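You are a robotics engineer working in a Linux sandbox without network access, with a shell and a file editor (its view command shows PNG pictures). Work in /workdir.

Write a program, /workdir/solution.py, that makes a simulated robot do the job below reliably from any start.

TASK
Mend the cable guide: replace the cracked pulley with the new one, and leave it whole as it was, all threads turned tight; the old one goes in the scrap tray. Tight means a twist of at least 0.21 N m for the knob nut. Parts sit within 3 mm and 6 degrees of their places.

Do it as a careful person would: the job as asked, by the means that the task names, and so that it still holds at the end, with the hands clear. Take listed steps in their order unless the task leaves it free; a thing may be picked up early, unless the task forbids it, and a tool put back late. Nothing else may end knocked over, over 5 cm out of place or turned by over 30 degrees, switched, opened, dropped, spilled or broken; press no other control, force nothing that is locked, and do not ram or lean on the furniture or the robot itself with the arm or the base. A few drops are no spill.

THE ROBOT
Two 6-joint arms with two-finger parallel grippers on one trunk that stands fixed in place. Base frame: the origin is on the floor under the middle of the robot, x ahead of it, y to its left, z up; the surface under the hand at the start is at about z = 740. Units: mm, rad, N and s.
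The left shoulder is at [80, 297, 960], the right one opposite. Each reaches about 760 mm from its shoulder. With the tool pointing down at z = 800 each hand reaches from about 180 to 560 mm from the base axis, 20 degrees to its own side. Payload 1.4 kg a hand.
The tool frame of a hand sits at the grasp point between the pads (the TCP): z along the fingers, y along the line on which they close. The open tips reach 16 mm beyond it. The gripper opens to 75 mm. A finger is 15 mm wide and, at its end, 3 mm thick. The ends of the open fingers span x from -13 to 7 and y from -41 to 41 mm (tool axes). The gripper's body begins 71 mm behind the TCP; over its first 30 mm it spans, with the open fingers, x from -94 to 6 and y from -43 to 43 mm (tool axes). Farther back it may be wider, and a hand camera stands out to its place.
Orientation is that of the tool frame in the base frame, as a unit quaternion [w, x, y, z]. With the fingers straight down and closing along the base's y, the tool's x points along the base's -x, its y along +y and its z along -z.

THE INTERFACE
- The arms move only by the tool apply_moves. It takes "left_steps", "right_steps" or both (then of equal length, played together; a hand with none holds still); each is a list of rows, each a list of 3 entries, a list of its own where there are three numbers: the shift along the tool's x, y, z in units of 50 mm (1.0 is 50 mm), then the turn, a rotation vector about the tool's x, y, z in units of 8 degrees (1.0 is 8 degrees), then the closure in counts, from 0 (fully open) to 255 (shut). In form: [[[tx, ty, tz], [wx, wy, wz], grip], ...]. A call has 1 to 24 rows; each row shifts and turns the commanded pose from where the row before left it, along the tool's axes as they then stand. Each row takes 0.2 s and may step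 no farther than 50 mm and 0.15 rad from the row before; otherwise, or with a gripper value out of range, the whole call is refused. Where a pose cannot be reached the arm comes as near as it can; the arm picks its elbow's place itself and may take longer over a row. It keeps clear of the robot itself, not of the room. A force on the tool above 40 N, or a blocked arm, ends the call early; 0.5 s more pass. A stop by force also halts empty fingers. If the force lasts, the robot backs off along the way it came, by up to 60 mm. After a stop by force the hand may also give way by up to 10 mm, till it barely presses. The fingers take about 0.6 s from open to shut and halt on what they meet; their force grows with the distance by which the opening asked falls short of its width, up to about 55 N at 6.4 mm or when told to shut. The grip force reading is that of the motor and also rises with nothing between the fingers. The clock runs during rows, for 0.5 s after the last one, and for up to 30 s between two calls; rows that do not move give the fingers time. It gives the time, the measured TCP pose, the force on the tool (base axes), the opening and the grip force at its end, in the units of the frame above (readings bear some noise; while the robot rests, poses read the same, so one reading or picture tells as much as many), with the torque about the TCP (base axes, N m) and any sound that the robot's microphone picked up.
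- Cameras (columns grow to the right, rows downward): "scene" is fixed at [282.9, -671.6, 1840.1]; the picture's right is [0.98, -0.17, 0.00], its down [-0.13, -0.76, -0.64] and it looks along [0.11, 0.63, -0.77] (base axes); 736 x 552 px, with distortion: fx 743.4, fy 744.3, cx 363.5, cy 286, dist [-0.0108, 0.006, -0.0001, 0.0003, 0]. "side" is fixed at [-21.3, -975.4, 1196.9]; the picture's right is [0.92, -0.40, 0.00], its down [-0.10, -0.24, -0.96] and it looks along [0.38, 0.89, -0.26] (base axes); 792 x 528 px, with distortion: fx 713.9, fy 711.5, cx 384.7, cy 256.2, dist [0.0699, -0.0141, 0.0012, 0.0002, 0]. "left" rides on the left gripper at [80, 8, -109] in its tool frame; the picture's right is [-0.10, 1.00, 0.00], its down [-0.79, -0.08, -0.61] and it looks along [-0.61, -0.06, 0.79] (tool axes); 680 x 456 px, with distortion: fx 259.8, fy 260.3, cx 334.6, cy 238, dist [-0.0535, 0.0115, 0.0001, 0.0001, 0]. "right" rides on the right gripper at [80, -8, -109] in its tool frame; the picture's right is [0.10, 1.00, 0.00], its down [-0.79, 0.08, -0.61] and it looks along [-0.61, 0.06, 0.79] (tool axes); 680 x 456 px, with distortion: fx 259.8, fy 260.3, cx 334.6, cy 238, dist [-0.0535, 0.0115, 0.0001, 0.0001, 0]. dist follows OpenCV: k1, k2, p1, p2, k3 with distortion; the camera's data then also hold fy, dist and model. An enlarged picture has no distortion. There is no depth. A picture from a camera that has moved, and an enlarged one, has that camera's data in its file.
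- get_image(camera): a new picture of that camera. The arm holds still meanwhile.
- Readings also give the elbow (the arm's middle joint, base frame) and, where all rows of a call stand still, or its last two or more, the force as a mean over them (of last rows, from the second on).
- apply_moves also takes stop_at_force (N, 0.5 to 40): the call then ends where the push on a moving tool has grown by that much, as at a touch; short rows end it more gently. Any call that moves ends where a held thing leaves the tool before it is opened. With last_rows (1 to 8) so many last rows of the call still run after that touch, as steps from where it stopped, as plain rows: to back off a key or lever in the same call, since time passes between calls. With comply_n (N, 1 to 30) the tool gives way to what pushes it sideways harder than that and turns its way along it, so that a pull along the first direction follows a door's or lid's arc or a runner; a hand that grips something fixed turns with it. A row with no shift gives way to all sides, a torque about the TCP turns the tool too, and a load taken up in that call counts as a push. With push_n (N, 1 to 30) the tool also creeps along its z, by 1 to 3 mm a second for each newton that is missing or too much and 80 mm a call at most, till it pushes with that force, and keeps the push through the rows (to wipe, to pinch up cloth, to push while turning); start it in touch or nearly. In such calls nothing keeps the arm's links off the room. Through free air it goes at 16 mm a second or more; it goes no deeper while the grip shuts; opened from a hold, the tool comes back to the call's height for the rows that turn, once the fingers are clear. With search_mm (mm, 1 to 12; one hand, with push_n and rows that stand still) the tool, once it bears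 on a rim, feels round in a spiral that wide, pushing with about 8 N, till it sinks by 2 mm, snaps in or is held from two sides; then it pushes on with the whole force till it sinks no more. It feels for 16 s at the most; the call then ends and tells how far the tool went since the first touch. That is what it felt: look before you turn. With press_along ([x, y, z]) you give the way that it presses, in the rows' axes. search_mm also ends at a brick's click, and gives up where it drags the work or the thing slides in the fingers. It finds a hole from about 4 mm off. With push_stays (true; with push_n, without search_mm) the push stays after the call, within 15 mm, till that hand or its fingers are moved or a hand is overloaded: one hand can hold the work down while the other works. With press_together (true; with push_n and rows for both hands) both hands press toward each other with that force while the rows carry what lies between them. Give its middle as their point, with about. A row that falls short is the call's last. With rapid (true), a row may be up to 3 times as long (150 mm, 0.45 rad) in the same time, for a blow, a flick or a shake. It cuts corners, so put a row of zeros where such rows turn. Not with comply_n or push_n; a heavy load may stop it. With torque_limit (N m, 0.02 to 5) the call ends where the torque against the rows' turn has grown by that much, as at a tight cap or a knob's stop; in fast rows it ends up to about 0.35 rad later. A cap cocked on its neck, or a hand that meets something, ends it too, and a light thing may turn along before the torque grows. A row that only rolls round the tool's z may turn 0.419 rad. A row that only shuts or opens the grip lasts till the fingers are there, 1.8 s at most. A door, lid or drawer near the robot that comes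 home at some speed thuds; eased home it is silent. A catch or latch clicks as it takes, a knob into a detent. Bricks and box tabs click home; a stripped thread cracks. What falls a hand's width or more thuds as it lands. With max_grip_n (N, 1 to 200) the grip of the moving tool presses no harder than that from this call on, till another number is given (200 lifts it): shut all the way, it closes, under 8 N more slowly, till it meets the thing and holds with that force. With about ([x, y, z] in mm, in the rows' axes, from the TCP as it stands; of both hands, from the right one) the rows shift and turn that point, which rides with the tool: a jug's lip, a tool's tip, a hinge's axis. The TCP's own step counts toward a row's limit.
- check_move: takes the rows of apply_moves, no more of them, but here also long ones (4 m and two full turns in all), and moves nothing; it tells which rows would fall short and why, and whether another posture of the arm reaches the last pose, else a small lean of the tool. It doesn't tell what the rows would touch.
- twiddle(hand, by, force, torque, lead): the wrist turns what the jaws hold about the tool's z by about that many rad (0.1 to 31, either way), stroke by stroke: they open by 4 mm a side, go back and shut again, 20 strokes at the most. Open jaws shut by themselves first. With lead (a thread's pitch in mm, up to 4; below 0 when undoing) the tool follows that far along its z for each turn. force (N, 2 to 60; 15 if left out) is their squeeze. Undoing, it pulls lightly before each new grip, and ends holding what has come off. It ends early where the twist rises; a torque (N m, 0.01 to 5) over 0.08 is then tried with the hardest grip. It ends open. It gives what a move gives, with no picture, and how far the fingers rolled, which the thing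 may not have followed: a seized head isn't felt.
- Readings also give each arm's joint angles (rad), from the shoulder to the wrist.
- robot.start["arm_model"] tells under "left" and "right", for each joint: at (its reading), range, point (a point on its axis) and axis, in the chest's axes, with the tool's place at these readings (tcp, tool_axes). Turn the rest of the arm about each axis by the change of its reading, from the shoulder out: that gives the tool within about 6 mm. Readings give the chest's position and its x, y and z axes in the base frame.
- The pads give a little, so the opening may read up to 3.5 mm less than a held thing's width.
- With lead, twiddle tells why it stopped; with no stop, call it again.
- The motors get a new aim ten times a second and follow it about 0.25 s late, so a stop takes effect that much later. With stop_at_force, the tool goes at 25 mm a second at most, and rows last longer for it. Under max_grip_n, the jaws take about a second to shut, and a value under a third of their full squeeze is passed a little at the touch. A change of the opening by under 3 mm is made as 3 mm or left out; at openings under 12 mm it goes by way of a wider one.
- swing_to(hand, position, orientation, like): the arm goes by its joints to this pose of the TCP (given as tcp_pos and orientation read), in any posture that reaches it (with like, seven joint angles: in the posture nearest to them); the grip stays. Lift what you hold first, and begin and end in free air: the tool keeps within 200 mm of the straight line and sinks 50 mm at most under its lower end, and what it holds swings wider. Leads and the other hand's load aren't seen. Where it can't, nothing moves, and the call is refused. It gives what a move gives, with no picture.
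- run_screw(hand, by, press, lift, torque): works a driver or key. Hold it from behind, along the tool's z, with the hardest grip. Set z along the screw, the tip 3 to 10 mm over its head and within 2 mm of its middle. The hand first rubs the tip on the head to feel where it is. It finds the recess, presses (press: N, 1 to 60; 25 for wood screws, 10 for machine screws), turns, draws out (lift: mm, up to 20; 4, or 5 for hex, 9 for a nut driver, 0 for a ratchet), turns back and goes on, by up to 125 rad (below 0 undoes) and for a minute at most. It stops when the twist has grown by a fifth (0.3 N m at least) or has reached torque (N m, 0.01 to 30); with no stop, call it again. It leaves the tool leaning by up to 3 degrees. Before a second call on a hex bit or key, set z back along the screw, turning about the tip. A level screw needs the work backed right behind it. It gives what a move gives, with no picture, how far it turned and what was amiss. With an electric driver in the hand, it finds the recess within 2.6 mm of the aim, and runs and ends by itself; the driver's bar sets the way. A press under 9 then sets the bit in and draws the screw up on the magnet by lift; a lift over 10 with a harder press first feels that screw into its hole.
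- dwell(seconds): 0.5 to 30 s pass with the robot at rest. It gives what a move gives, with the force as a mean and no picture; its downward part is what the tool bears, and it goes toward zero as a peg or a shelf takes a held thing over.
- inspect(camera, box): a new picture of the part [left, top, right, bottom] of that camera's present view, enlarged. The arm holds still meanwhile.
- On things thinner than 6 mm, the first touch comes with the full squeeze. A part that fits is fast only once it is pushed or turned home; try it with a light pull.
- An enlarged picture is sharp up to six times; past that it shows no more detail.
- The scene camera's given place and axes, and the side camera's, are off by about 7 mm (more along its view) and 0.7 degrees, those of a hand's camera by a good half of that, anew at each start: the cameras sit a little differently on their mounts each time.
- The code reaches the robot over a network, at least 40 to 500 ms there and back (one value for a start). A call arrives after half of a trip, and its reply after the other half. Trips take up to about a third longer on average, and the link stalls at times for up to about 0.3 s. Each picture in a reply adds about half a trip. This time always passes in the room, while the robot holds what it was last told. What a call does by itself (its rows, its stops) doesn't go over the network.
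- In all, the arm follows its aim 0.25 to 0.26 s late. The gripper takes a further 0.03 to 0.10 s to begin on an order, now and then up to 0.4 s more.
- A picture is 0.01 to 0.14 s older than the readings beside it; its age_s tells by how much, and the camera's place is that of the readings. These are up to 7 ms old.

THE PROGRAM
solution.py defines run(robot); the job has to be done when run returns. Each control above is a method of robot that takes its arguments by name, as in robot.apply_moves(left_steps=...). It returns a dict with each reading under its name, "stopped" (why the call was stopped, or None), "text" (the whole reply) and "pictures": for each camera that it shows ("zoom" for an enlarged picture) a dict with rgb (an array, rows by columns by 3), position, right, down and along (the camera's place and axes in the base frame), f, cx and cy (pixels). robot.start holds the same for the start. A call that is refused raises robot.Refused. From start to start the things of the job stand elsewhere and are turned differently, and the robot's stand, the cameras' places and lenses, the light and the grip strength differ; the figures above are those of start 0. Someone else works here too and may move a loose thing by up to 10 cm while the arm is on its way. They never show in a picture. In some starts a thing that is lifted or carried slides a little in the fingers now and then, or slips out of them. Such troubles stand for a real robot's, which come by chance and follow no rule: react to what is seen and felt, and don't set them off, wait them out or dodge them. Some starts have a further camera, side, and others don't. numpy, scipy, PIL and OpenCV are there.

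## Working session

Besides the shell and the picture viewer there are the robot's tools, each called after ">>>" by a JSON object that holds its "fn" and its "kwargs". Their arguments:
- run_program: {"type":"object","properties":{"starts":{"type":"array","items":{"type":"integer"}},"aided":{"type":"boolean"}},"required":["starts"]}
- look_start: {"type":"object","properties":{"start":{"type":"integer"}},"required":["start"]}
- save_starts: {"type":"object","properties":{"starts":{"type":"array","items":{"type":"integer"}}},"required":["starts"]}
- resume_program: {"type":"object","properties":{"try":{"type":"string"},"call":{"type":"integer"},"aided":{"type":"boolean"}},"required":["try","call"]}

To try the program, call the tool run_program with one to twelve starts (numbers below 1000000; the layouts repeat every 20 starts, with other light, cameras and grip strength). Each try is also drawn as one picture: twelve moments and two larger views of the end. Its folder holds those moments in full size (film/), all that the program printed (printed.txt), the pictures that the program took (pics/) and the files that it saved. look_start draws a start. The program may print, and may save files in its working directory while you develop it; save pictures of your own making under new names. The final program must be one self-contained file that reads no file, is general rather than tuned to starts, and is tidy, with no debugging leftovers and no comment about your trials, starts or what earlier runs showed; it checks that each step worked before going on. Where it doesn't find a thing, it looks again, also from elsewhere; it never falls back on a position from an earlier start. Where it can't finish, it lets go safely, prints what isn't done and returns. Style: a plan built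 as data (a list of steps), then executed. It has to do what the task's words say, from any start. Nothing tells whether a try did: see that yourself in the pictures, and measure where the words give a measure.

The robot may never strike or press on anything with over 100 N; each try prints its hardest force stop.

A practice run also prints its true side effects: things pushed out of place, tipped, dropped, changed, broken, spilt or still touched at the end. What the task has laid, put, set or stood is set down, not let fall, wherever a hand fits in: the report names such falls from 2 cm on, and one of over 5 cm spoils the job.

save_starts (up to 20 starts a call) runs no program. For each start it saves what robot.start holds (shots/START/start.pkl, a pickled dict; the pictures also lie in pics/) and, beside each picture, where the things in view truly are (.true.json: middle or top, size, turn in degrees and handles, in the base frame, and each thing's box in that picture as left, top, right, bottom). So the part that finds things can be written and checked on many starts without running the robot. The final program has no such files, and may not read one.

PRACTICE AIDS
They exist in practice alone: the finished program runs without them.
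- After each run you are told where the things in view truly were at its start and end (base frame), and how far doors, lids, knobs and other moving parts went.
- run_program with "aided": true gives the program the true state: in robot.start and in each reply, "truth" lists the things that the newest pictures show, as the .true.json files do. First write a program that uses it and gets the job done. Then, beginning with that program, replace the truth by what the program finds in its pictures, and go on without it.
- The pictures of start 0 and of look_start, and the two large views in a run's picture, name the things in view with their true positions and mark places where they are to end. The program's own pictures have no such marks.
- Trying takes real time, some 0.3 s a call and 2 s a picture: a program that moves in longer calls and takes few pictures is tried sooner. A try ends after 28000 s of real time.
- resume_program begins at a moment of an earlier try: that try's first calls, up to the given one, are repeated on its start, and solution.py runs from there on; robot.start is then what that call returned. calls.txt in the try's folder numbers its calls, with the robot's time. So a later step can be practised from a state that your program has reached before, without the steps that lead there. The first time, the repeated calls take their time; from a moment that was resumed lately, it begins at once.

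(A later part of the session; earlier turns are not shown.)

View /workdir/pics/a.png

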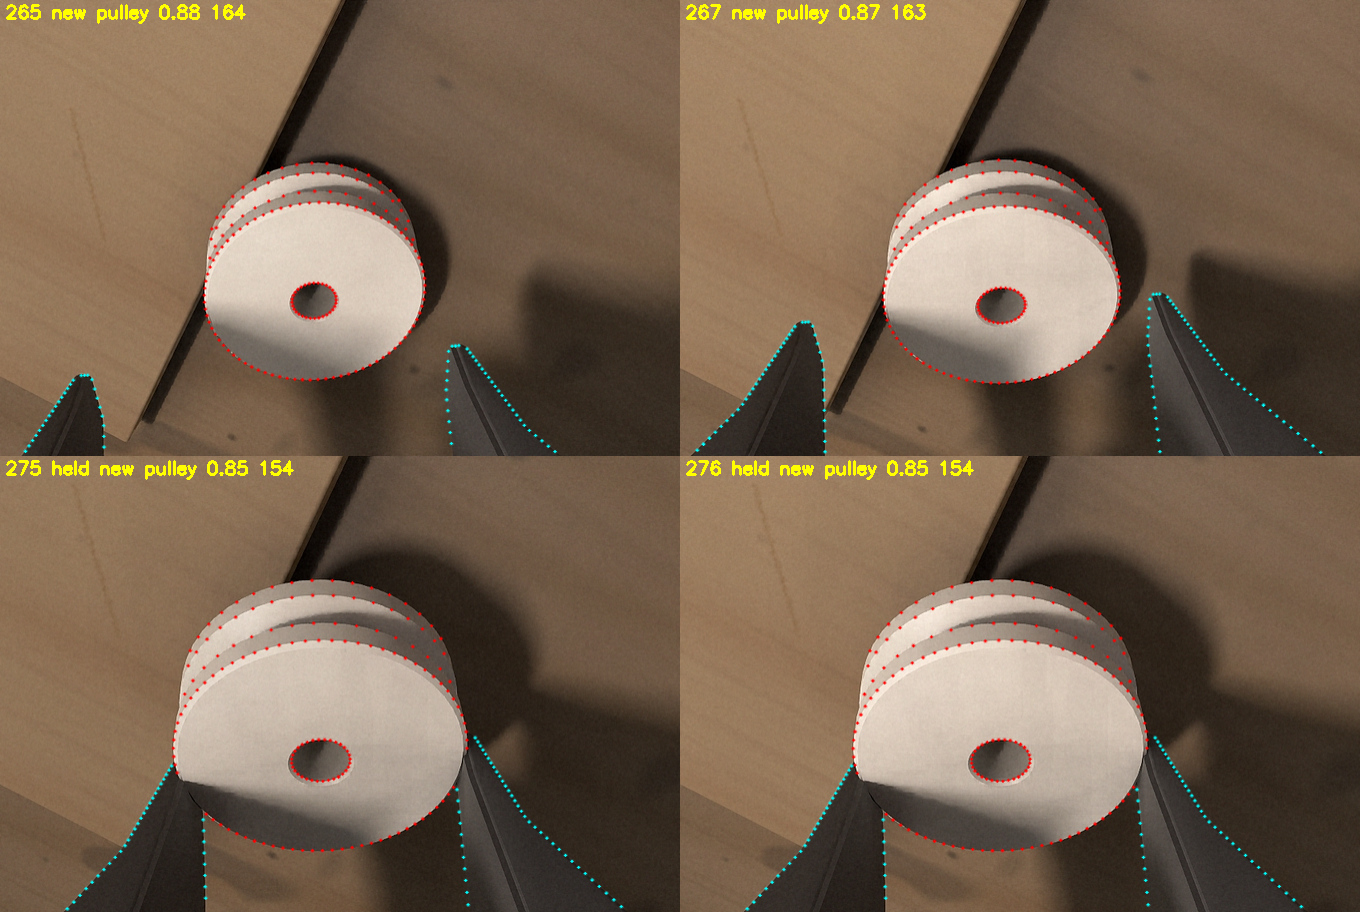

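```bash
cd /workdir/dev && ls -la && cat arm.py
```

```text
total 328
drwxr-xr-x 2 agent agent  4096 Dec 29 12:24 .
drwxr-xr-x 7 agent agent  4096 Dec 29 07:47 ..
-rw-r--r-- 1 agent agent  1134 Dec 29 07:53 an1.py
-rw-r--r-- 1 agent agent 15225 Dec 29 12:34 arm.py
-rw-r--r-- 1 agent agent 10052 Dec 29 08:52 arm_old.py
-rw-r--r-- 1 agent agent 12932 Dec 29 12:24 arm_v2.py
-rw-r--r-- 1 agent agent   352 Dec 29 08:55 build.py
-rw-r--r-- 1 agent agent  1196 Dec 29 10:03 cal.py
-rw-r--r-- 1 agent agent 18002 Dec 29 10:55 cell.py
-rw-r--r-- 1 agent agent 17207 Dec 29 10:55 cell_v1.py
-rw-r--r-- 1 agent agent 18002 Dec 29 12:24 cell_v2.py
-rw-r--r-- 1 agent agent    30 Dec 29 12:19 cfg.json
-rw-r--r-- 1 agent agent   932 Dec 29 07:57 dbg.py
-rw-r--r-- 1 agent agent  3861 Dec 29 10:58 devmain.py
-rw-r--r-- 1 agent agent  2073 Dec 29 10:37 e1.py
-rw-r--r-- 1 agent agent  1801 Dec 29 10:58 e2.py
-rw-r--r-- 1 agent agent  1799 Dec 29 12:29 e3.py
-rw-r--r-- 1 agent agent  1792 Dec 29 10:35 geom.py
-rw-r--r-- 1 agent agent 24415 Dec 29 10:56 job.py
-rw-r--r-- 1 agent agent 17119 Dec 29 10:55 job_v1.py
-rw-r--r-- 1 agent agent 24415 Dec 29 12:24 job_v2.py
-rw-r--r-- 1 agent agent  1709 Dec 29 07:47 kin.py
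-rw-r--r-- 1 agent agent   108 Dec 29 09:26 mk.sh
-rw-r--r-- 1 agent agent   784 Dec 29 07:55 mont.py
-rw-r--r-- 1 agent agent  1453 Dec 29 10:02 ov.py
-rw-r--r-- 1 agent agent  3155 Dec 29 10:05 shapes.py
-rw-r--r-- 1 agent agent  2792 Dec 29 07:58 t1.py
-rw-r--r-- 1 agent agent  1856 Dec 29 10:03 t10.py
-rw-r--r-- 1 agent agent   919 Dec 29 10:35 t11.py
-rw-r--r-- 1 agent agent  1068 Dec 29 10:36 t12.py
-rw-r--r-- 1 agent agent    70 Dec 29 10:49 t13.py
-rw-r--r-- 1 agent agent  1747 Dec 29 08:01 t2.py
-rw-r--r-- 1 agent agent  2529 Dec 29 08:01 t3.py
-rw-r--r-- 1 agent agent  1864 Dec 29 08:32 t4.py
-rw-r--r-- 1 agent agent  2038 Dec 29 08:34 t5.py
-rw-r--r-- 1 agent agent  1214 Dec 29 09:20 t6.py
-rw-r--r-- 1 agent agent  2635 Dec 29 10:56 t7.py
-rw-r--r-- 1 agent agent   554 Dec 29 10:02 t8.py
-rw-r--r-- 1 agent agent   845 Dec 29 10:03 t9.py
-rw-r--r-- 1 agent agent 19702 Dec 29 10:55 vision.py
-rw-r--r-- 1 agent agent  2147 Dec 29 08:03 x1.py
-rw-r--r-- 1 agent agent  2582 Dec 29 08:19 x2.py
-rw-r--r-- 1 agent agent  2609 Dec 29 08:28 x3.py
-rw-r--r-- 1 agent agent  3116 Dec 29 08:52 x4.py
from shapes import *  # DEV

# ---------------------------------------------------------------- the arms

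class Trouble(Exception):
    """A step cannot go on."""


class Stopped(Trouble):
    """A move has ended before its goal."""


def gap_between(T, target):
    return np.r_[target[:3, 3] - T[:3, 3], rotvec(target[:3, :3] @ T[:3, :3].T)]


def between(a, b, share):
    step = gap_between(a, b) * share
    return pose(a[:3, 3] + step[:3], rot(step[3:]) @ a[:3, :3])


class Chain:
    """An arm's kinematics, from the robot's own model of it."""

    MOVING = [0, 1, 3, 4, 5, 6]

    def __init__(self, start, side):
        model = start["arm_model"][side]
        chest = np.array(start["chest position"])
        self.rest, self.limits, points, axes = (
            np.array(model[key], float)[self.MOVING] for key in ("at", "range", "point", "axis"))
        self.points = points + chest
        self.axes = axes / np.linalg.norm(axes, axis=1)[:, None]
        self.tool = pose(model["tcp"] + chest, nearest_rotation(np.array(model["tool_axes"]).T))

    def forward(self, q):
        """The tool's pose and the Jacobian."""
        R, t = np.eye(3), np.zeros(3)
        axes, points = np.zeros((6, 3)), np.zeros((6, 3))
        for j in range(6):
            axes[j], points[j] = R @ self.axes[j], R @ self.points[j] + t
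            R = R @ rot(self.axes[j] * (q[j] - self.rest[j]))
            t = points[j] - R @ self.points[j]
        T = pose(t, R) @ self.tool
        return T, np.r_[np.cross(axes, T[:3, 3] - points).T, axes.T]

    def inverse(self, target, seed=None):
        """Joint angles for a pose, or None."""
        q = np.array(self.rest if seed is None else seed, float)
        weights = np.array([1, 1, 1, 200, 200, 200.0])
        for _ in range(30):
            T, J = self.forward(q)
            miss = gap_between(T, target) * weights
            if norm(miss) < 0.01:
                return q
            J = J * weights[:, None]
            step = np.linalg.solve(J.T @ J + np.eye(6) * min(200, 4 * norm(miss)), J.T @ miss)
            q = np.clip(q + step * min(1, 0.5 / np.abs(step).max()), *self.limits.T)
        return None

    def adjust(self, change, pivot):
        """Takes in a change of the joints' zeros, of the base's pose (about a pivot) and of the tool's."""
        turn = rot(change[9:12])
        base = pose(pivot + change[6:9] - turn @ pivot, turn)
        self.rest = self.rest - change[:6]
        self.points, self.axes = apply(base, self.points), self.axes @ turn.T
        self.tool = base @ self.tool @ pose(change[12:15], rot(change[15:]))


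class Arm:
    """One arm. Its joints stick, so each is aimed past its goal by a lag that is learnt on the way.

    Poses are true ones: they come from a model of the arm that a Kalman filter keeps fitted to
    what the hand's camera sees.
    """

    ROW_S = 0.2
    TRAIL_S = np.array([0.05, 0.05, 0.05, 0.2, 0.25, 0.25])
    PLAY = np.array([2.8, 1.3, 1.0, 1.8, 1.6, 0.0]) / 1000
    DOUBT = np.repeat([0.03, 0.03, 12.0, 0.03, 4.0, 0.02], 3)
    SLACK = np.array([1.5, 0.8, 0.6, 0.9, 0.9, 0.6]) / 1000  # the doubt that a joint's move adds
    DRIFT = np.repeat([0.35, 0.0012, 0.05, 0.0002], 3)  # the doubt that 30 mm of travel add
    SIGHT = np.repeat([0.12, 0.0012], 3)
    BENT = 0.5  # the elbow's least angle: it is straight at 0.24

    def __init__(self, robot, side):
        self.robot, self.side = robot, side
        self.nominal, self.model = Chain(robot.start, side), Chain(robot.start, side)
        self.doubt = np.diag(self.DOUBT ** 2)
        self.lag_middle = np.array([0, 0, -0.010, 0.003, 0, 0])
        self.lag_half = np.array([0.011, 0.027, 0.014, 0.018, 0.016, 0.012])
        self.closure = 0
        self.q = self.nominal.rest.copy()
        self.take(robot.start)
        self.aim, self.seen_at = self.q.copy(), self.q.copy()
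        self.camera = View(robot.start["pictures"][side])
        self.nominal_mount = inv(self.nominal.forward(self.motors)[0]) @ self.camera.pose
        self.mount = self.nominal_mount.copy()
        self.wood = None  # the board's colour, as this camera shows it
        self.load = None
        self.calibrated = False
        self.resting = False

    def take(self, reply):
        side = self.side
        w, x, y, z = reply[side + "_orientation"]
        read = pose(reply[side + "_tcp_pos"], Rotation.from_quat([x, y, z, w]).as_matrix())
        self.take_pose(read, 0.0007, np.array(reply[side + "_joint angles"])[Chain.MOVING])
        self.read = np.array(reply[side + "_joint angles"])[Chain.MOVING]  # DBG
        self.gap = reply[side + "_finger_gap"]
        self.force = np.array(reply[side + "_ft_force"])
        self.torque = np.array(reply[side + "_wrist_torque"])
        self.reply = reply  # DBG

    def take_pose(self, read, blur, angles):
        """Finds the motors' angles from the tool's pose as read, with its blur (rad), and the angles as read."""
        T, J = self.nominal.forward(angles)
        weights = 1 / np.repeat([0.08, blur], 3)
        J = J * weights[:, None]
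        self.motors = angles + np.linalg.solve(J.T @ J + np.eye(6) / 0.0007 ** 2, J.T @ (gap_between(T, read) * weights))
        self.q = np.clip(self.q, self.motors - self.PLAY, self.motors + self.PLAY)

    @property
    def pose(self):
        return self.model.forward(self.q)[0]

    @property
    def eye(self):
        return self.pose @ self.mount

    def bearing(self, place):
        """The direction from the arm's foot to a place."""
        return math.atan2(*(place - self.nominal.points[0])[1::-1])

    def distance(self, place):
        return norm((place - self.nominal.points[0])[:2])

    def correct(self, landmark, fit):
        """Fits the model to a landmark whose pose is known and has been measured in a picture."""
        T, J = self.model.forward(self.q)
        one, none = np.eye(3), np.zeros((3, 3))
        tool, axes = T[:3, :3], landmark[:3, :3]
        lever = np.cross(one, T[:3, 3] - landmark[:3, 3]).T
        H = np.block([[J[:3], one, lever, tool, none], [J[3:], none, one, none, tool]])
        carry = np.block([[axes, lever @ axes], [none, axes]])
        noise = 6 * carry @ fit.covariance @ carry.T + np.diag(self.SIGHT ** 2)
        moved, self.seen_at = np.abs(self.q - self.seen_at), self.q.copy()
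        travel = np.clip(moved @ (400, 400, 400, 250, 200, 60) / 30, 0.15, 3)
        self.doubt += np.diag(np.r_[self.SLACK ** 2 * np.clip(moved / 0.002, 0.1, 1), self.DRIFT ** 2 * travel])
        gain = self.doubt @ H.T @ np.linalg.inv(H @ self.doubt @ H.T + noise)
        miss = gap_between(T, landmark @ inv(fit.pose) @ inv(self.mount))
        self.model.adjust(gain @ miss, landmark[:3, 3])
        self.doubt -= gain @ H @ self.doubt
        note('  look %.2f %d' % fit[1:3], miss[:3].round(1), (miss[3:] / DEG).round(1), np.sqrt(np.diag(noise))[:3].round(1))  # DBG

    def room(self, target):
        """How far (rad) a pose keeps the joints from their limits and the elbow from stretched."""
        q = self.model.inverse(target)
        if q is None:
            return -1.0
        low, high = self.model.limits.T
        return float(min((q - low).min(), (high - q).min(), q[2] - self.BENT))

    def joints_for(self, target, seed):
        q = self.model.inverse(target, seed)
        if q is None or q[2] < self.BENT - 0.05:
            raise Trouble(f"the {self.side} arm cannot reach {np.round(target[:3, 3])}")
        return q

    def play(self, aims, closures=None, **options):
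        """Sends joint aims as rows."""
        closures = [self.closure] * len(aims) if closures is None else closures
        longest = 3 if options.get("rapid") else 1
        low, high = self.nominal.limits.T
        last, rows = self.nominal.forward(self.aim)[0], []
        for aim, closure in zip(aims, closures):
            aim = np.clip(aim, low + 0.005, high - 0.005)
            origin, target = last, self.nominal.forward(aim)[0]
            step = gap_between(origin, target)
            pieces = int(max(norm(step[:3]) / 48, norm(step[3:]) / 0.145) / longest) + 1
            for piece in range(1, pieces + 1):
                here = between(origin, target, piece / pieces)
                row = inv(last) @ here
                rows.append([(row[:3, 3] / 50).round(6).tolist(),
                             (rotvec(row[:3, :3]) / (8 * DEG)).round(6).tolist(), int(closure)])
                last = here
        for first in range(0, len(rows), 24):
            chunk = rows[first:first + 24]
            reply = self.robot.apply_moves(**{self.side + "_steps": chunk}, **options)
            self.take(reply)
            self.closure = chunk[-1][2]
            if reply["stopped"]:
                self.aim = self.motors.copy()
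                raise Stopped(reply["stopped"])
        self.aim = aim

    def aims_along(self, path):
        """Aims that take the joints along a path of joint angles, and the way each last moves."""
        steps = np.diff(np.r_[[self.q], path], axis=0)
        ahead = np.r_[steps[1:], np.zeros((1, 6))]
        moving = np.ptp(np.r_[[self.q], path], axis=0) > 0.0012
        ways = np.sign(steps + 0.5 * ahead) * moving
        aims = path + self.lag_middle + ways * self.lag_half + self.TRAIL_S * (steps + ahead) / 2 / self.ROW_S
        ready = self.q + self.lag_middle + 0.8 * ways[0] * self.lag_half
        rest = path[-1] + self.lag_middle + ways[-1] * self.lag_half
        return [ready, *aims, rest, rest], ways[-1]

    def follow(self, path, learn=True, **options):
        """Takes the joints along a path; in free air it learns from where they come to rest."""
        for piece in np.array_split(np.array(path), (len(path) - 1) // 20 + 1):
            before = self.q.copy()
            aims, ways = self.aims_along(piece)
            self.play(aims, **options)
            if norm(gap_between(self.pose, self.model.forward(piece[-1])[0])[:3]) > 30:
                raise Stopped(f"the {self.side} arm has fallen short of its goal")
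            self.q = before
            for motors in piece + self.motors - piece[-1]:
                self.q = np.clip(self.q, motors - self.PLAY, motors + self.PLAY)
            if learn:
                short = piece[-1] - self.q
                stuck = np.abs(self.q - before) < 0.001
                short = np.where(stuck, ways * np.maximum(ways * short, 0.003), short) * np.abs(ways)
                self.lag_middle = np.clip(self.lag_middle + 0.55 * short, -0.04, 0.04)
                self.lag_half = np.clip(self.lag_half + 0.25 * ways * np.clip(short, -0.01, 0.01), 0.005, 0.045)

    def glide(self, *targets, speed=120.0, spin=0.6, **options):
        """Moves the tool along straight lines, at a speed (mm/s) and a rate of turn (rad/s)."""
        here, q, path = self.pose, self.q, []
        for target in targets:
            step = gap_between(here, target)
            count = int(max(norm(step[:3]) / speed, norm(step[3:]) / spin) / self.ROW_S) + 1
            for k in range(1, count + 1):
                q = self.joints_for(between(here, target, k / count), q)
                path.append(q)
            here = target
        self.follow(path, **options)

    def sweep(self, start, end, stride=1000.0, roll=0.8):
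        """Poses from one to another that roll the wrist the way round that its joint allows."""
        headings = []
        for T in (start, end):
            bearing = self.bearing(T[:3, 3])
            headings.append(bearing + wrap(heading_of(T) - bearing))
        ends = [pose(T[:3, 3], rot(-UP * heading) @ T[:3, :3]) for T, heading in zip((start, end), headings)]
        poses = []
        count = int(max(norm(end[:2, 3] - start[:2, 3]) / stride, abs(headings[1] - headings[0]) / roll)) + 1
        for share in np.arange(1, count + 1) / count:
            T = between(*ends, share)
            poses.append(pose(T[:3, 3], rot(UP * np.interp(share, (0, 1), headings)) @ T[:3, :3]))
        return poses

    def settle(self, target, across, height, angle, tries=3):
        """Creeps on until the tool is in place, by the finest joints that can do it."""
        weights = 1 / np.array([across, across, height, angle, angle, angle])
        for _ in range(tries):
            T, J = self.model.forward(self.q)
            miss, J = gap_between(T, target) * weights, J * weights[:, None]
            if max(norm(miss[:2]), abs(miss[2]), norm(miss[3:])) < 1:
                return
            for joints in ([3, 4, 5], [0, 3, 4, 5], [0, 2, 3, 4, 5], [0, 1, 2, 3, 4, 5]):
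                step = np.zeros(6)
                step[joints] = np.linalg.lstsq(J[:, joints], miss, rcond=None)[0]
                left = miss - J @ step
                if max(2 * norm(left[:2]), abs(left[2]), norm(left[3:])) < 0.8:
                    break
            self.follow([self.q + step])

    def nudge(self, step):
        """Turns joints a little. A joint at rest breaks free with a jerk, so each takes a run-up."""
        step = step * (np.abs(step) > 0.0012)
        run_up = 0.018 * (step != 0)
        back = np.minimum(step - run_up, -0.6 * run_up) * (step < run_up) + (step - run_up) * (step >= run_up)
        self.follow([self.q + here for here in (back / 2, back, back, step - run_up / 2, step)])

    def landing(self, grasp, place):
        """How the load would miss a place if the shoulder alone took it down, and the Jacobian of that."""
        T, J = self.model.forward(self.q)
        J[:3] += np.cross(J[3:].T, T[:3, :3] @ grasp[:3, 3]).T
        arc = J[:, 1] / J[2, 1]
        miss = gap_between(T @ grasp, place)
        return miss - arc * miss[2], J - np.outer(arc, J[2])

    def steer(self, grasp, place, angle, tries=4):
        """Turns the wrist, the finest part of the arm, until a dip would land the load at a place."""
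        for _ in range(tries):
            miss, J = self.landing(grasp, place)
            if norm(miss[:2]) < 0.35 and abs(miss[5]) < angle:
                return
            self.nudge(np.r_[0, 0, 0, np.linalg.solve(J[[0, 1, 5], 3:], miss[[0, 1, 5]])])

    def dip(self, depth, **options):
        """Lowers the tool by the shoulder alone: with the other joints stuck, its path is known exactly."""
        turn = -depth / self.model.forward(self.q)[1][2, 1]
        count = int(abs(depth) / 2) + 1
        self.follow([self.q + np.eye(6)[1] * turn * k / count for k in range(1, count + 1)], **options)

    def grip(self, gap, **options):
        """Opens or shuts the fingers, with the joints left free to give either way."""
        closure = round(255 * (1 - gap / 75))
        self.play([self.q + self.lag_middle] * 3, [self.closure, closure, closure], **options)

    def picture(self, points=None, margin=12):
        """A picture from the hand's camera, enlarged round some points if they are given."""
        if points is None:
            view = View(self.robot.get_image(camera=self.side)["pictures"][self.side])
        else:
            box = self.camera.box_round(apply(inv(self.eye), points), margin)
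            view = View(self.robot.inspect(camera=self.side, box=box)["pictures"]["zoom"])
        self.take_pose(view.pose @ inv(self.nominal_mount), 0.002, self.motors)
        return view
```

```bash
cd /workdir/dev && cat job.py
```

```text
from cell import *  # DEV

# ---------------------------------------------------------------- the job

PITCH = 1.25  # the studs' thread, mm a turn
THREAD = 7.5  # how far a nut runs on it
CARRY_N, TURN_N, SPIN_N, HARDEST_N = 40, 25, 12, 200  # grips
TIGHT_NM = 0.50  # the wrist's reading for a tight nut: up to 0.16 N m of it is the wrist's own friction
ATTEMPTS = 5
STATIONS = ((10, 290), (10, -290), (-40, 0), (-90, 150), (-90, -150), (60, 150), (60, -150),
            (-70, 400), (-70, -400), (80, 400), (80, -400))  # the places searched round, in the guide's axes


class Missing(Trouble):
    """A part is not where it was thought to be."""

    def __init__(self, part):
        super().__init__(f"the {part.name} is not where it was")
        self.part = part


class Job(Bench):
    """The steps that the plan is made of."""

    # ------------------------------------------------------------ moving

    def move(self, arm, *targets, **options):
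        stopped = arm.glide(*targets, **options)
        self.mind_load(arm)
        if stopped:
            raise Trouble(f"the {arm.side} arm was stopped: {stopped}")

    def mind_load(self, arm):
        if arm.load and arm.gap < arm.load.kind.width - 6:
            raise Missing(self.unload(arm))

    def unload(self, arm):
        """Takes note that the hand's load now rests below it."""
        part, arm.load = arm.load, None
        place = arm.pose @ part.grasp
        part.pose, part.grasp = flat(*place[:2, 3], BOARD_Z, yaw_of(place)), None
        return part

    def travel(self, arm, target):
        """Goes to a pose: over the top of everything, but no higher than need be with a load."""
        way = gap_between(arm.pose, target)
        if norm(way[:2]) < 12 and norm(way[3:]) < 15 * DEG:
            return self.move(arm, target, speed=50)
        if not arm.load:
            start, end = aloft(arm.pose), aloft(target)
            return self.move(arm, start, *arm.sweep(start, end), target, speed=130)
        path = [arm.pose, *arm.sweep(arm.pose, target, 15, 0.11)]
        heights = np.array([self.headroom(arm, hand) for hand in path])
        heights[[0, -1]] = np.maximum(heights[[0, -1]], (arm.pose[2, 3], target[2, 3]))
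        stages = np.abs(np.subtract.outer(*[np.arange(len(path))] * 2))
        heights = (heights - 14 * np.maximum(stages - 0.5, 0)).max(1)
        note('  carry', (heights - BOARD_Z).round())  # DBG
        self.move(arm, *(raised(hand, z - hand[2, 3]) for hand, z in zip(path, heights)), target, speed=105)

    def rest(self, arm):
        if not arm.resting:
            self.travel(arm, pose((250, 340 if arm.side == "left" else -340, 1000), downward(0, LEAN)))
            arm.resting = True

    def engage(self, arm):
        """Clears the way for an arm and makes sure that it knows where it is."""
        self.rest(self.other(arm))
        arm.resting = False
        if not arm.calibrated:
            self.calibrate(arm)

    def vantage(self, arm, place, height, aside=0.0, lean=LEAN):
        """Takes the hand to where its camera looks down on a place."""
        bearing = arm.bearing(place[:3, 3])
        for back in (20, -15, 45, 70, -50, *range(95, 300, 25)):
            hand = flat(*place[:2, 3], BOARD_Z, bearing + aside) @ pose((-back, 0, 0)) @ hand_over(height, 0, lean)
            if arm.room(hand) > 0.15 and self.is_clear(hand):
                return self.travel(arm, hand)
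        raise Trouble(f"the {arm.side} arm cannot look at {np.round(place[:2, 3])}")

    def is_clear(self, hand):
        hull = apply(hand, hand_hull(75))
        return SHOULDERS.distance(hull).min() > 10 and (
            self.guide is None or FIXTURES.distance(apply(inv(self.guide), hull)).min() > 15)

    def calibrate(self, arm):
        """Finds the camera's mount, then the guide, and fits the arm's model to it from a few sides."""
        first = not any(each.calibrated for each in self.arms)
        self.vantage(arm, self.guide, 150)
        self.find_mount(arm)
        fit = self.see_frame(arm, 45)
        if fit is None:
            raise Trouble(f"the {arm.side} camera does not find the guide")
        if first:
            self.set_guide(arm.eye @ fit.pose)
        arm.correct(self.guide, fit)
        for aside in (0.7, -0.7):
            self.vantage(arm, self.guide, 110, aside)
            self.look(arm)
        arm.calibrated = True

    # ------------------------------------------------------------ searching

    def guide_sightings(self):
        """Places where the guide seems to be: in the first pictures, then as the hands look about."""
        yield from self.sight_guide([View(picture) for picture in self.robot.start["pictures"].values()])[:2]
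        for y in (100, -100, 300, -300):
            place = flat(380, y, BOARD_Z)
            arm = self.nearest_arm(place)
            self.rest(self.other(arm))
            arm.resting = False
            self.vantage(arm, place, 200, lean=0)
            yield from self.sight_guide([arm.picture()])[:1]

    def lookouts(self, last):
        """Takes a camera over one part of the bench after another, from where a thing last was."""
        places = [self.guide @ pose((x, y, 0)) for x, y in STATIONS]
        if last is not None:
            places = [last] + sorted(places, key=lambda place: apart(place, last))
        for place in places:
            arm = self.nearest_arm(place)
            self.engage(arm)
            try:
                self.vantage(arm, place, 160, lean=0)
            except Trouble:
                continue
            self.look(arm)
            yield arm, place

    def search_tray(self):
        if not any(self.sight_tray(arm, place, 150) for arm, place in self.lookouts(self.tray)):
            raise Trouble("the scrap tray cannot be found")

    def search(self, part):
        """Finds a part anywhere: on its peg if it was lost there, or loose on the bench."""
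        last, part.pose, part.seated = part.pose, None, False
        if last is not None and apart(last, self.guide @ part.seat) < 15 and self.on_peg(part) is not None:
            return
        for arm, station in self.lookouts(last):
            for place in self.sight(arm, part, station, 150):
                if self.confirm(part, place):
                    return
        part.pose = last
        raise Trouble(f"the {part.name} cannot be found")

    def confirm(self, part, place):
        """Looks closely whether a part is at a place."""
        arm = self.nearest_arm(place)
        self.engage(arm)
        for aside in (0.0, 0.8):
            self.vantage(arm, place, 85, aside)
            self.look(arm)
            part.pose = place
            if self.locate(arm, part, 30):
                return True
            part.pose = None
        return False

    def on_peg(self, part):
        """How high over its seat a part sits on its peg, or None."""
        arm, seat = self.fitter(part), self.guide @ part.seat
        self.engage(arm)
        self.vantage(arm, seat, 85)
        self.look(arm)
        height = self.gauge(arm, part, np.arange(0, part.kind.peg - part.seat[2, 3], 4.0))
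        part.seated = height is not None
        return height

    # ------------------------------------------------------------ handling

    def needed(self, hand, arm, part):
        if hand is None:
            raise Trouble(f"the {arm.side} hand cannot get at the {part.name}")
        return hand

    def pick(self, arm, part):
        """Takes a part from where it rests and lifts it clear."""
        kind = part.kind
        self.engage(arm)
        arm.grip(kind.width + 18)
        for height in (50, kind.height + 4):
            self.travel(arm, raised(self.needed(self.grasp_for(arm, part), arm, part), height))
            self.look(arm)
            if not part.seated and not self.locate(arm, part):
                raise Missing(part)
        hand = self.needed(self.grasp_for(arm, part), arm, part)
        self.move(arm, raised(hand, kind.height + 2), speed=40)
        self.move(arm, hand, speed=20)
        arm.settle(hand, 1.0, 0.8, tries=3)
        note('  at grasp', gap_between(arm.pose, hand)[:3].round(1))  # DBG
        self.close_on(arm, part)
        self.lift(arm)

    def close_on(self, arm, part):
        arm.grip(0, max_grip_n=CARRY_N)
        if not -5 < arm.gap - part.kind.width < 3:
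            arm.grip(part.kind.width + 18)
            raise Trouble(f"the fingers did not close on the {part.name}")
        part.grasp = inv(arm.pose) @ part.pose
        part.grasp[1, 3] = 0
        arm.load, part.pose = part, None

    def lift(self, arm):
        self.move(arm, raised(arm.pose, max(self.headroom(arm, arm.pose) - arm.pose[2, 3], 10)), speed=20, learn=False)
        arm.load.seated = False
        self.see_load(arm)

    def put(self, arm, place):
        """Sets the load down at a place and draws the hand back."""
        part = arm.load
        self.travel(arm, raised(self.needed(self.release_for(arm, place), arm, part), 18))
        if apart(place, self.guide) < 200:
            self.look(arm)
        self.see_load(arm)
        hand = self.needed(self.release_for(arm, place), arm, part)
        self.move(arm, raised(hand, 7), speed=40)
        self.move(arm, raised(hand, -2), speed=15, learn=False)
        note('  set down', gap_between(arm.pose, hand)[:3].round(1))  # DBG
        self.let_go(arm)
        self.move(arm, raised(arm.pose, 45), speed=60)
        part.pose[2, 3] = place[2, 3]
        if not self.locate(arm, part):
            raise Missing(part)

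    def let_go(self, arm):
        arm.grip(self.unload(arm).kind.width + 16)

    def put_by(self, arm, taker):
        """Sets the load down on the board, where the taker can get it again."""
        part = arm.load
        for place in self.free_spots(part):
            if self.release_for(arm, place, True) is not None and self.grasp_for(taker, part, place, True) is not None:
                return self.put(arm, place)
        raise Trouble(f"there is no room to set the {part.name} down")

    def take(self, arm, part):
        """Gets a part into a hand, by way of the other hand if it is out of reach."""
        if arm.load is part:
            return
        other = self.other(arm)
        if other.load is part or (self.grasp_for(arm, part, spare=True) is None
                                  and self.grasp_for(other, part) is not None):
            if other.load is not part:
                self.pick(other, part)
            self.put_by(other, arm)
        self.pick(arm, part)

    def held_squarely(self, arm):
        """Whether the load is seen to sit in the fingers as it should for being fitted."""
        part = arm.load
        if not self.see_load(arm):
            return False
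        tips = apply(inv(part.grasp), (1.5, 0, 16))
        lean = tilt_of(inv(part.grasp) @ pose(axes=downward()))
        note('  held', tips.round(1), round(lean / DEG, 1))  # DBG
        return norm(tips[:2]) < 6 and -1.5 < tips[2] - part.kind.tip < 4 and lean < 24 * DEG

    def fitter(self, part):
        """The arm that works at a part's seat."""
        return self.nearest_arm(self.guide @ part.seat)

    def line_up(self, arm, place, nudge):
        """Brings the load to a pose, as finely as the camera can tell, and then a nudge aside."""
        part, place = arm.load, shifted(place, nudge)
        angle = (0.45 if part.kind is BAR else 0.9) * DEG
        self.move(arm, place @ inv(part.grasp), speed=15)
        for look in range(5):
            self.look(arm)
            if look == 0 and not self.see_load(arm):
                raise Trouble(f"the {part.name} is not seen in the fingers")
            miss = gap_between(arm.pose @ part.grasp, place)
            note('  align', miss[:3].round(1), (miss[3:] / DEG).round(1))  # DBG
            if norm(miss[:2]) < 0.55 and norm(miss[3:]) < 1.3 * angle:
                return
            arm.settle(place @ inv(part.grasp), 0.35, 1.2, angle, part.grasp[:3, 3])
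            self.mind_load(arm)

    def slide_on(self, arm, bottom):
        """Lowers the load over its peg until it is a height above its seat."""
        part = arm.load
        seat, entry = self.guide @ part.seat, part.kind.peg - part.seat[2, 3]
        hand = self.needed(self.release_for(arm, raised(seat, bottom)), arm, part)
        self.travel(arm, raised(hand, entry - bottom + 12))
        self.look(arm)
        yaw = yaw_of(inv(seat) @ hand @ part.grasp)
        seat = seat @ flat(0, 0, 0, math.pi * round(yaw / math.pi) if part.kind is BAR else yaw)
        ray = (seat[:3, 3] + UP * entry) - arm.eye[:3, 3]
        onward = np.r_[ray[:2], 0] / norm(ray[:2])
        bias = np.zeros(3)
        for ahead, aside in ((0, 0), (0, 0), (1, 0), (-1, 0), (0, 1), (0, -1), (2, 0), (-2, 0)):
            nudge = bias + ahead * onward + aside * np.cross(UP, onward)
            self.line_up(arm, raised(seat, entry + 2.5), nudge)
            for height in (entry - 1, entry - 7):
                self.move(arm, shifted(seat, nudge + UP * height) @ inv(part.grasp), speed=8, learn=False)
                note('  down', height, gap_between(arm.pose @ part.grasp, raised(seat, height))[:3].round(1), arm.force)  # DBG
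            if (arm.pose @ part.grasp)[2, 3] < seat[2, 3] + entry - 3.5:
                self.move(arm, raised(seat, bottom - 1.5) @ inv(part.grasp), speed=12, learn=False)
                note('  down', bottom, gap_between(arm.pose @ part.grasp, raised(seat, bottom))[:3].round(1), arm.force)  # DBG
                return
            # It stands on the peg's top: that tells how far from the camera it really is.
            if self.look(arm) and self.see_load(arm):
                over = np.clip((arm.pose @ part.grasp)[2, 3] - seat[2, 3] - entry, -2, 2)
                bias = onward * over * norm(ray[:2]) / ray[2]
                note('  on top', over, gap_between(arm.pose @ part.grasp, raised(seat, entry))[:3].round(1))  # DBG
            self.move(arm, raised(arm.pose, 4), speed=12, learn=False)
        raise Trouble(f"the {part.name} does not go onto its peg")

    # ------------------------------------------------------------ nuts

    def stroke_ends(self, arm, nut):
        """The headings between which the hand can turn a nut, the lower first."""
        seat = self.guide @ nut.seat
        bearing = arm.bearing(seat[:3, 3])
        ends = []
        for way in (-1, 1):
            reach = 0
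            while reach < 100 and arm.room(self.over_nut(nut, 8, bearing + way * (reach + 10) * DEG)) > 0.12:
                reach += 10
            ends.append(bearing + way * reach * DEG)
        if ends[1] - ends[0] < 50 * DEG:
            raise Trouble(f"the {arm.side} hand has no room to turn the {nut.name}")
        return ends

    def over_nut(self, nut, rise, heading):
        return pose((self.guide @ nut.seat)[:3, 3]) @ hand_over(NUT.tip + rise, heading)

    def turn(self, arm, nut, rises, headings, spin=1.6, **options):
        """Turns the hand about a nut's stud, from one rise and heading to another."""
        count = int(abs(headings[1] - headings[0]) / 0.3) + 1
        stages = zip(*(np.linspace(*ends, count + 1)[1:] for ends in (rises, headings)))
        self.move(arm, *(self.over_nut(nut, *stage) for stage in stages), spin=spin, rapid=spin > 0.7, **options)

    def reach_nut(self, arm, nut, heading):
        """Brings the open fingers down round a nut on its stud; gives the nut's rise."""
        self.engage(arm)
        arm.grip(50)
        self.travel(arm, self.over_nut(nut, 40, heading))
        self.look(arm)
        rise = self.gauge(arm, nut, (0, THREAD / 2, THREAD))
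        if rise is None:
            raise Missing(nut)
        self.move(arm, self.over_nut(nut, rise, heading), speed=40)
        self.look(arm)
        return rise

    def grip_nut(self, arm, nut, rise, heading, force):
        arm.settle(self.over_nut(nut, rise, heading), 1.5, 1.5, 2 * DEG, tries=2)
        arm.grip(0, max_grip_n=force)
        if not -5 < arm.gap - NUT.width < 4:
            raise Trouble(f"the fingers did not close on the {nut.name}")

    def comes_off(self, arm, nut, rise):
        """Pulls lightly on a nut; keeps hold of it if it slides up its stud."""
        seat, start = self.guide @ nut.seat, arm.pose
        nut.pose = raised(seat, rise)
        self.close_on(arm, nut)
        self.move(arm, raised(start, 6), speed=10, learn=False)
        note('  pull', gap_between(arm.pose, raised(start, 6))[:3].round(1), arm.force, truth_of(arm, nut, self.guide))  # DBG
        if self.look(arm) and (self.gauge(arm, nut, (THREAD, THREAD + 3, THREAD + 6)) or 0) > THREAD + 1.5:
            return True
        self.move(arm, raised(arm.pose, start[2, 3] - arm.pose[2, 3]), speed=10, learn=False)
        arm.load, nut.grasp, nut.pose = None, None, raised(seat, rise)
        return False

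    def pull_tight(self, arm, nut, rise, heading, last):
        """Turns the gripped nut on in small steps, feeling the twist; tells whether it came tight."""
        twists = [0.3]
        while heading > last + DEG:
            step = min(np.interp(twists[-1], (0.2, 0.3), (14, 4)) * DEG, heading - last)
            self.turn(arm, nut, (rise, rise), (heading, heading - step), spin=0.5, learn=False)
            heading -= step
            twists.append(float(-arm.torque @ arm.pose[:3, 2]))
            note('  twist %.0f %.2f' % (heading / DEG, twists[-1]), arm.gap, arm.force, truth_of(arm, nut, self.guide))  # DBG
            if twists[-1] > TIGHT_NM and twists[-2] > TIGHT_NM - 0.15:
                return True
        return False

    # ------------------------------------------------------------ steps

    def find_guide(self):
        """Finds the guide and measures an arm against it."""
        for place in self.guide_sightings():
            self.set_guide(place)
            try:
                return self.engage(self.nearest_arm(place))
            except Trouble:
                continue
        raise Trouble("the guide cannot be found")

    def find(self, name):
        self.search(self.parts[name])

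    def unscrew(self, name):
        """Turns a nut off its thread and lifts it from the stud."""
        nut = self.parts[name]
        arm = self.fitter(nut)
        if arm.load is nut or not nut.seated:
            return
        first, last = self.stroke_ends(arm, nut)
        lead = PITCH * (last - first) / (2 * math.pi)
        run = self.reach_nut(arm, nut, first)
        for stroke in range(int(2 * THREAD / lead) + 2):
            rise, risen = min(run, THREAD), min(run + lead, THREAD + 0.5)
            self.grip_nut(arm, nut, rise, first, HARDEST_N if run < lead else TURN_N)
            self.turn(arm, nut, (rise, risen), (first, last), learn=False)
            run += lead
            note('  stroke', stroke, 'run %.1f' % run, arm.gap, arm.torque, truth_of(arm, nut, self.guide))  # DBG
            if run > THREAD + 0.7 and self.comes_off(arm, nut, risen):
                return self.lift(arm)
            arm.grip(50)
            self.turn(arm, nut, (risen, risen), (last, first))
            if stroke % 3 == 2:
                self.look(arm)
                seen = self.gauge(arm, nut, (risen,))
                if seen is not None and seen < THREAD - 1:
                    run = seen
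        raise Trouble(f"the {name} does not come off")

    def set_aside(self, name):
        """Takes a part off the guide and sets it down beside it."""
        part = self.parts[name]
        arm = self.fitter(part)
        self.take(arm, part)
        self.put_by(arm, arm)

    def scrap(self, name):
        """Lays a part in the scrap tray."""
        part = self.parts[name]
        arm = self.nearest_arm(self.tray)
        self.take(arm, part)
        for _ in range(2):
            self.travel(arm, raised(self.needed(self.release_for(arm, raised(self.tray, 4)), arm, part), 45))
            if not self.sight_tray(arm, self.tray, 110):
                self.search_tray()
        self.put(arm, raised(self.tray, 4))
        if not self.in_tray(part.pose):
            raise Trouble(f"the {name} is not in the tray")

    def mount(self, name):
        """Slides a part onto its peg."""
        part = self.parts[name]
        arm = self.fitter(part)
        bottom = THREAD if part.kind is NUT else 0.0
        if arm.load is not part and part.seated:
            height = self.on_peg(part)
            if height is None:
                raise Missing(part)
            if height < bottom + 1.5:
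                return
        self.take(arm, part)
        if not self.held_squarely(arm):
            self.put_by(arm, arm)
            self.pick(arm, part)
        self.slide_on(arm, bottom)
        self.let_go(arm)
        part.seated, part.pose = True, raised(self.guide @ part.seat, bottom)
        self.move(arm, raised(arm.pose, 30), speed=40)
        self.look(arm)
        height = self.gauge(arm, part, (bottom, bottom + 4))
        if height is None or height > bottom + 1.5:
            raise Trouble(f"the {name} is not on its seat")

    def tighten(self, name):
        """Runs a nut down its thread with a light grip, then pulls it tight."""
        nut = self.parts[name]
        arm = self.fitter(nut)
        if not nut.seated:
            self.mount(name)
        last, first = self.stroke_ends(arm, nut)
        lead = PITCH * (first - last) / (2 * math.pi)
        rise = self.reach_nut(arm, nut, first)
        for stroke in range(int(2 * THREAD / lead) + 4):
            tight = False
            if rise > lead + 0.7:
                self.grip_nut(arm, nut, rise, first, SPIN_N)
                self.turn(arm, nut, (rise, rise - lead - 0.5), (first, last), learn=False)
            else:
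                self.grip_nut(arm, nut, rise, first, HARDEST_N)
                tight = self.pull_tight(arm, nut, max(rise - lead, 0), first, last)
            note('  stroke', stroke, 'rise %.1f' % rise, arm.gap, arm.torque, truth_of(arm, nut, self.guide))  # DBG
            rise = max(rise - lead, 0)
            arm.grip(50)
            if tight:
                break
            self.turn(arm, nut, (rise, rise), (last, first))
            if stroke % 3 == 2 or rise < 3 * lead:
                self.look(arm)
                rise = self.gauge(arm, nut, (rise, min(rise + 2.5, THREAD))) or rise
        else:
            raise Trouble(f"the {name} does not come tight")
        self.move(arm, raised(arm.pose, 30), speed=40)
        self.look(arm)
        rise = self.gauge(arm, nut, (0, THREAD / 2, THREAD))
        if rise is None or rise > 1.5:
            raise Trouble(f"the {name} binds before it is down on the bar")

    def withdraw(self):
        for arm in self.arms:
            self.rest(arm)

    # ------------------------------------------------------------ running the plan

    def back_off(self):
        """Takes the working hand straight up, open unless it carries something."""
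        for arm in self.arms:
            if not arm.resting:
                if not arm.load:
                    arm.grip(min(max(arm.gap + 16, 50), 75))
                self.move(arm, aloft(arm.pose), speed=40, learn=False)

    def attempt(self, step):
        """Does a step; after trouble it backs off, finds what it lost, and begins the step anew."""
        action, *names = step
        trouble = lost = None
        for _ in range(ATTEMPTS):
            try:
                if trouble:
                    self.back_off()
                if lost:
                    self.search(lost)
                    lost = None
                return getattr(self, action)(*names)
            except (Trouble, self.robot.Refused) as error:
                print(f"{' '.join(step)}: {error}")
                note('  TROUBLE', error)  # DBG
                trouble, lost = error, error.part if isinstance(error, Missing) else lost
        raise Trouble(trouble)


PLAN = [
    ("find_guide",),
    ("find", "new pulley"),
    ("search_tray",),
    ("unscrew", "left nut"),
    ("set_aside", "left nut"),
    ("unscrew", "right nut"),
    ("set_aside", "right nut"),
    ("set_aside", "cover bar"),
    ("set_aside", "collar"),
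    ("scrap", "cracked pulley"),
    ("mount", "new pulley"),
    ("mount", "collar"),
    ("mount", "cover bar"),
    ("mount", "left nut"),
    ("tighten", "left nut"),
    ("mount", "right nut"),
    ("tighten", "right nut"),
    ("withdraw",),
]
```

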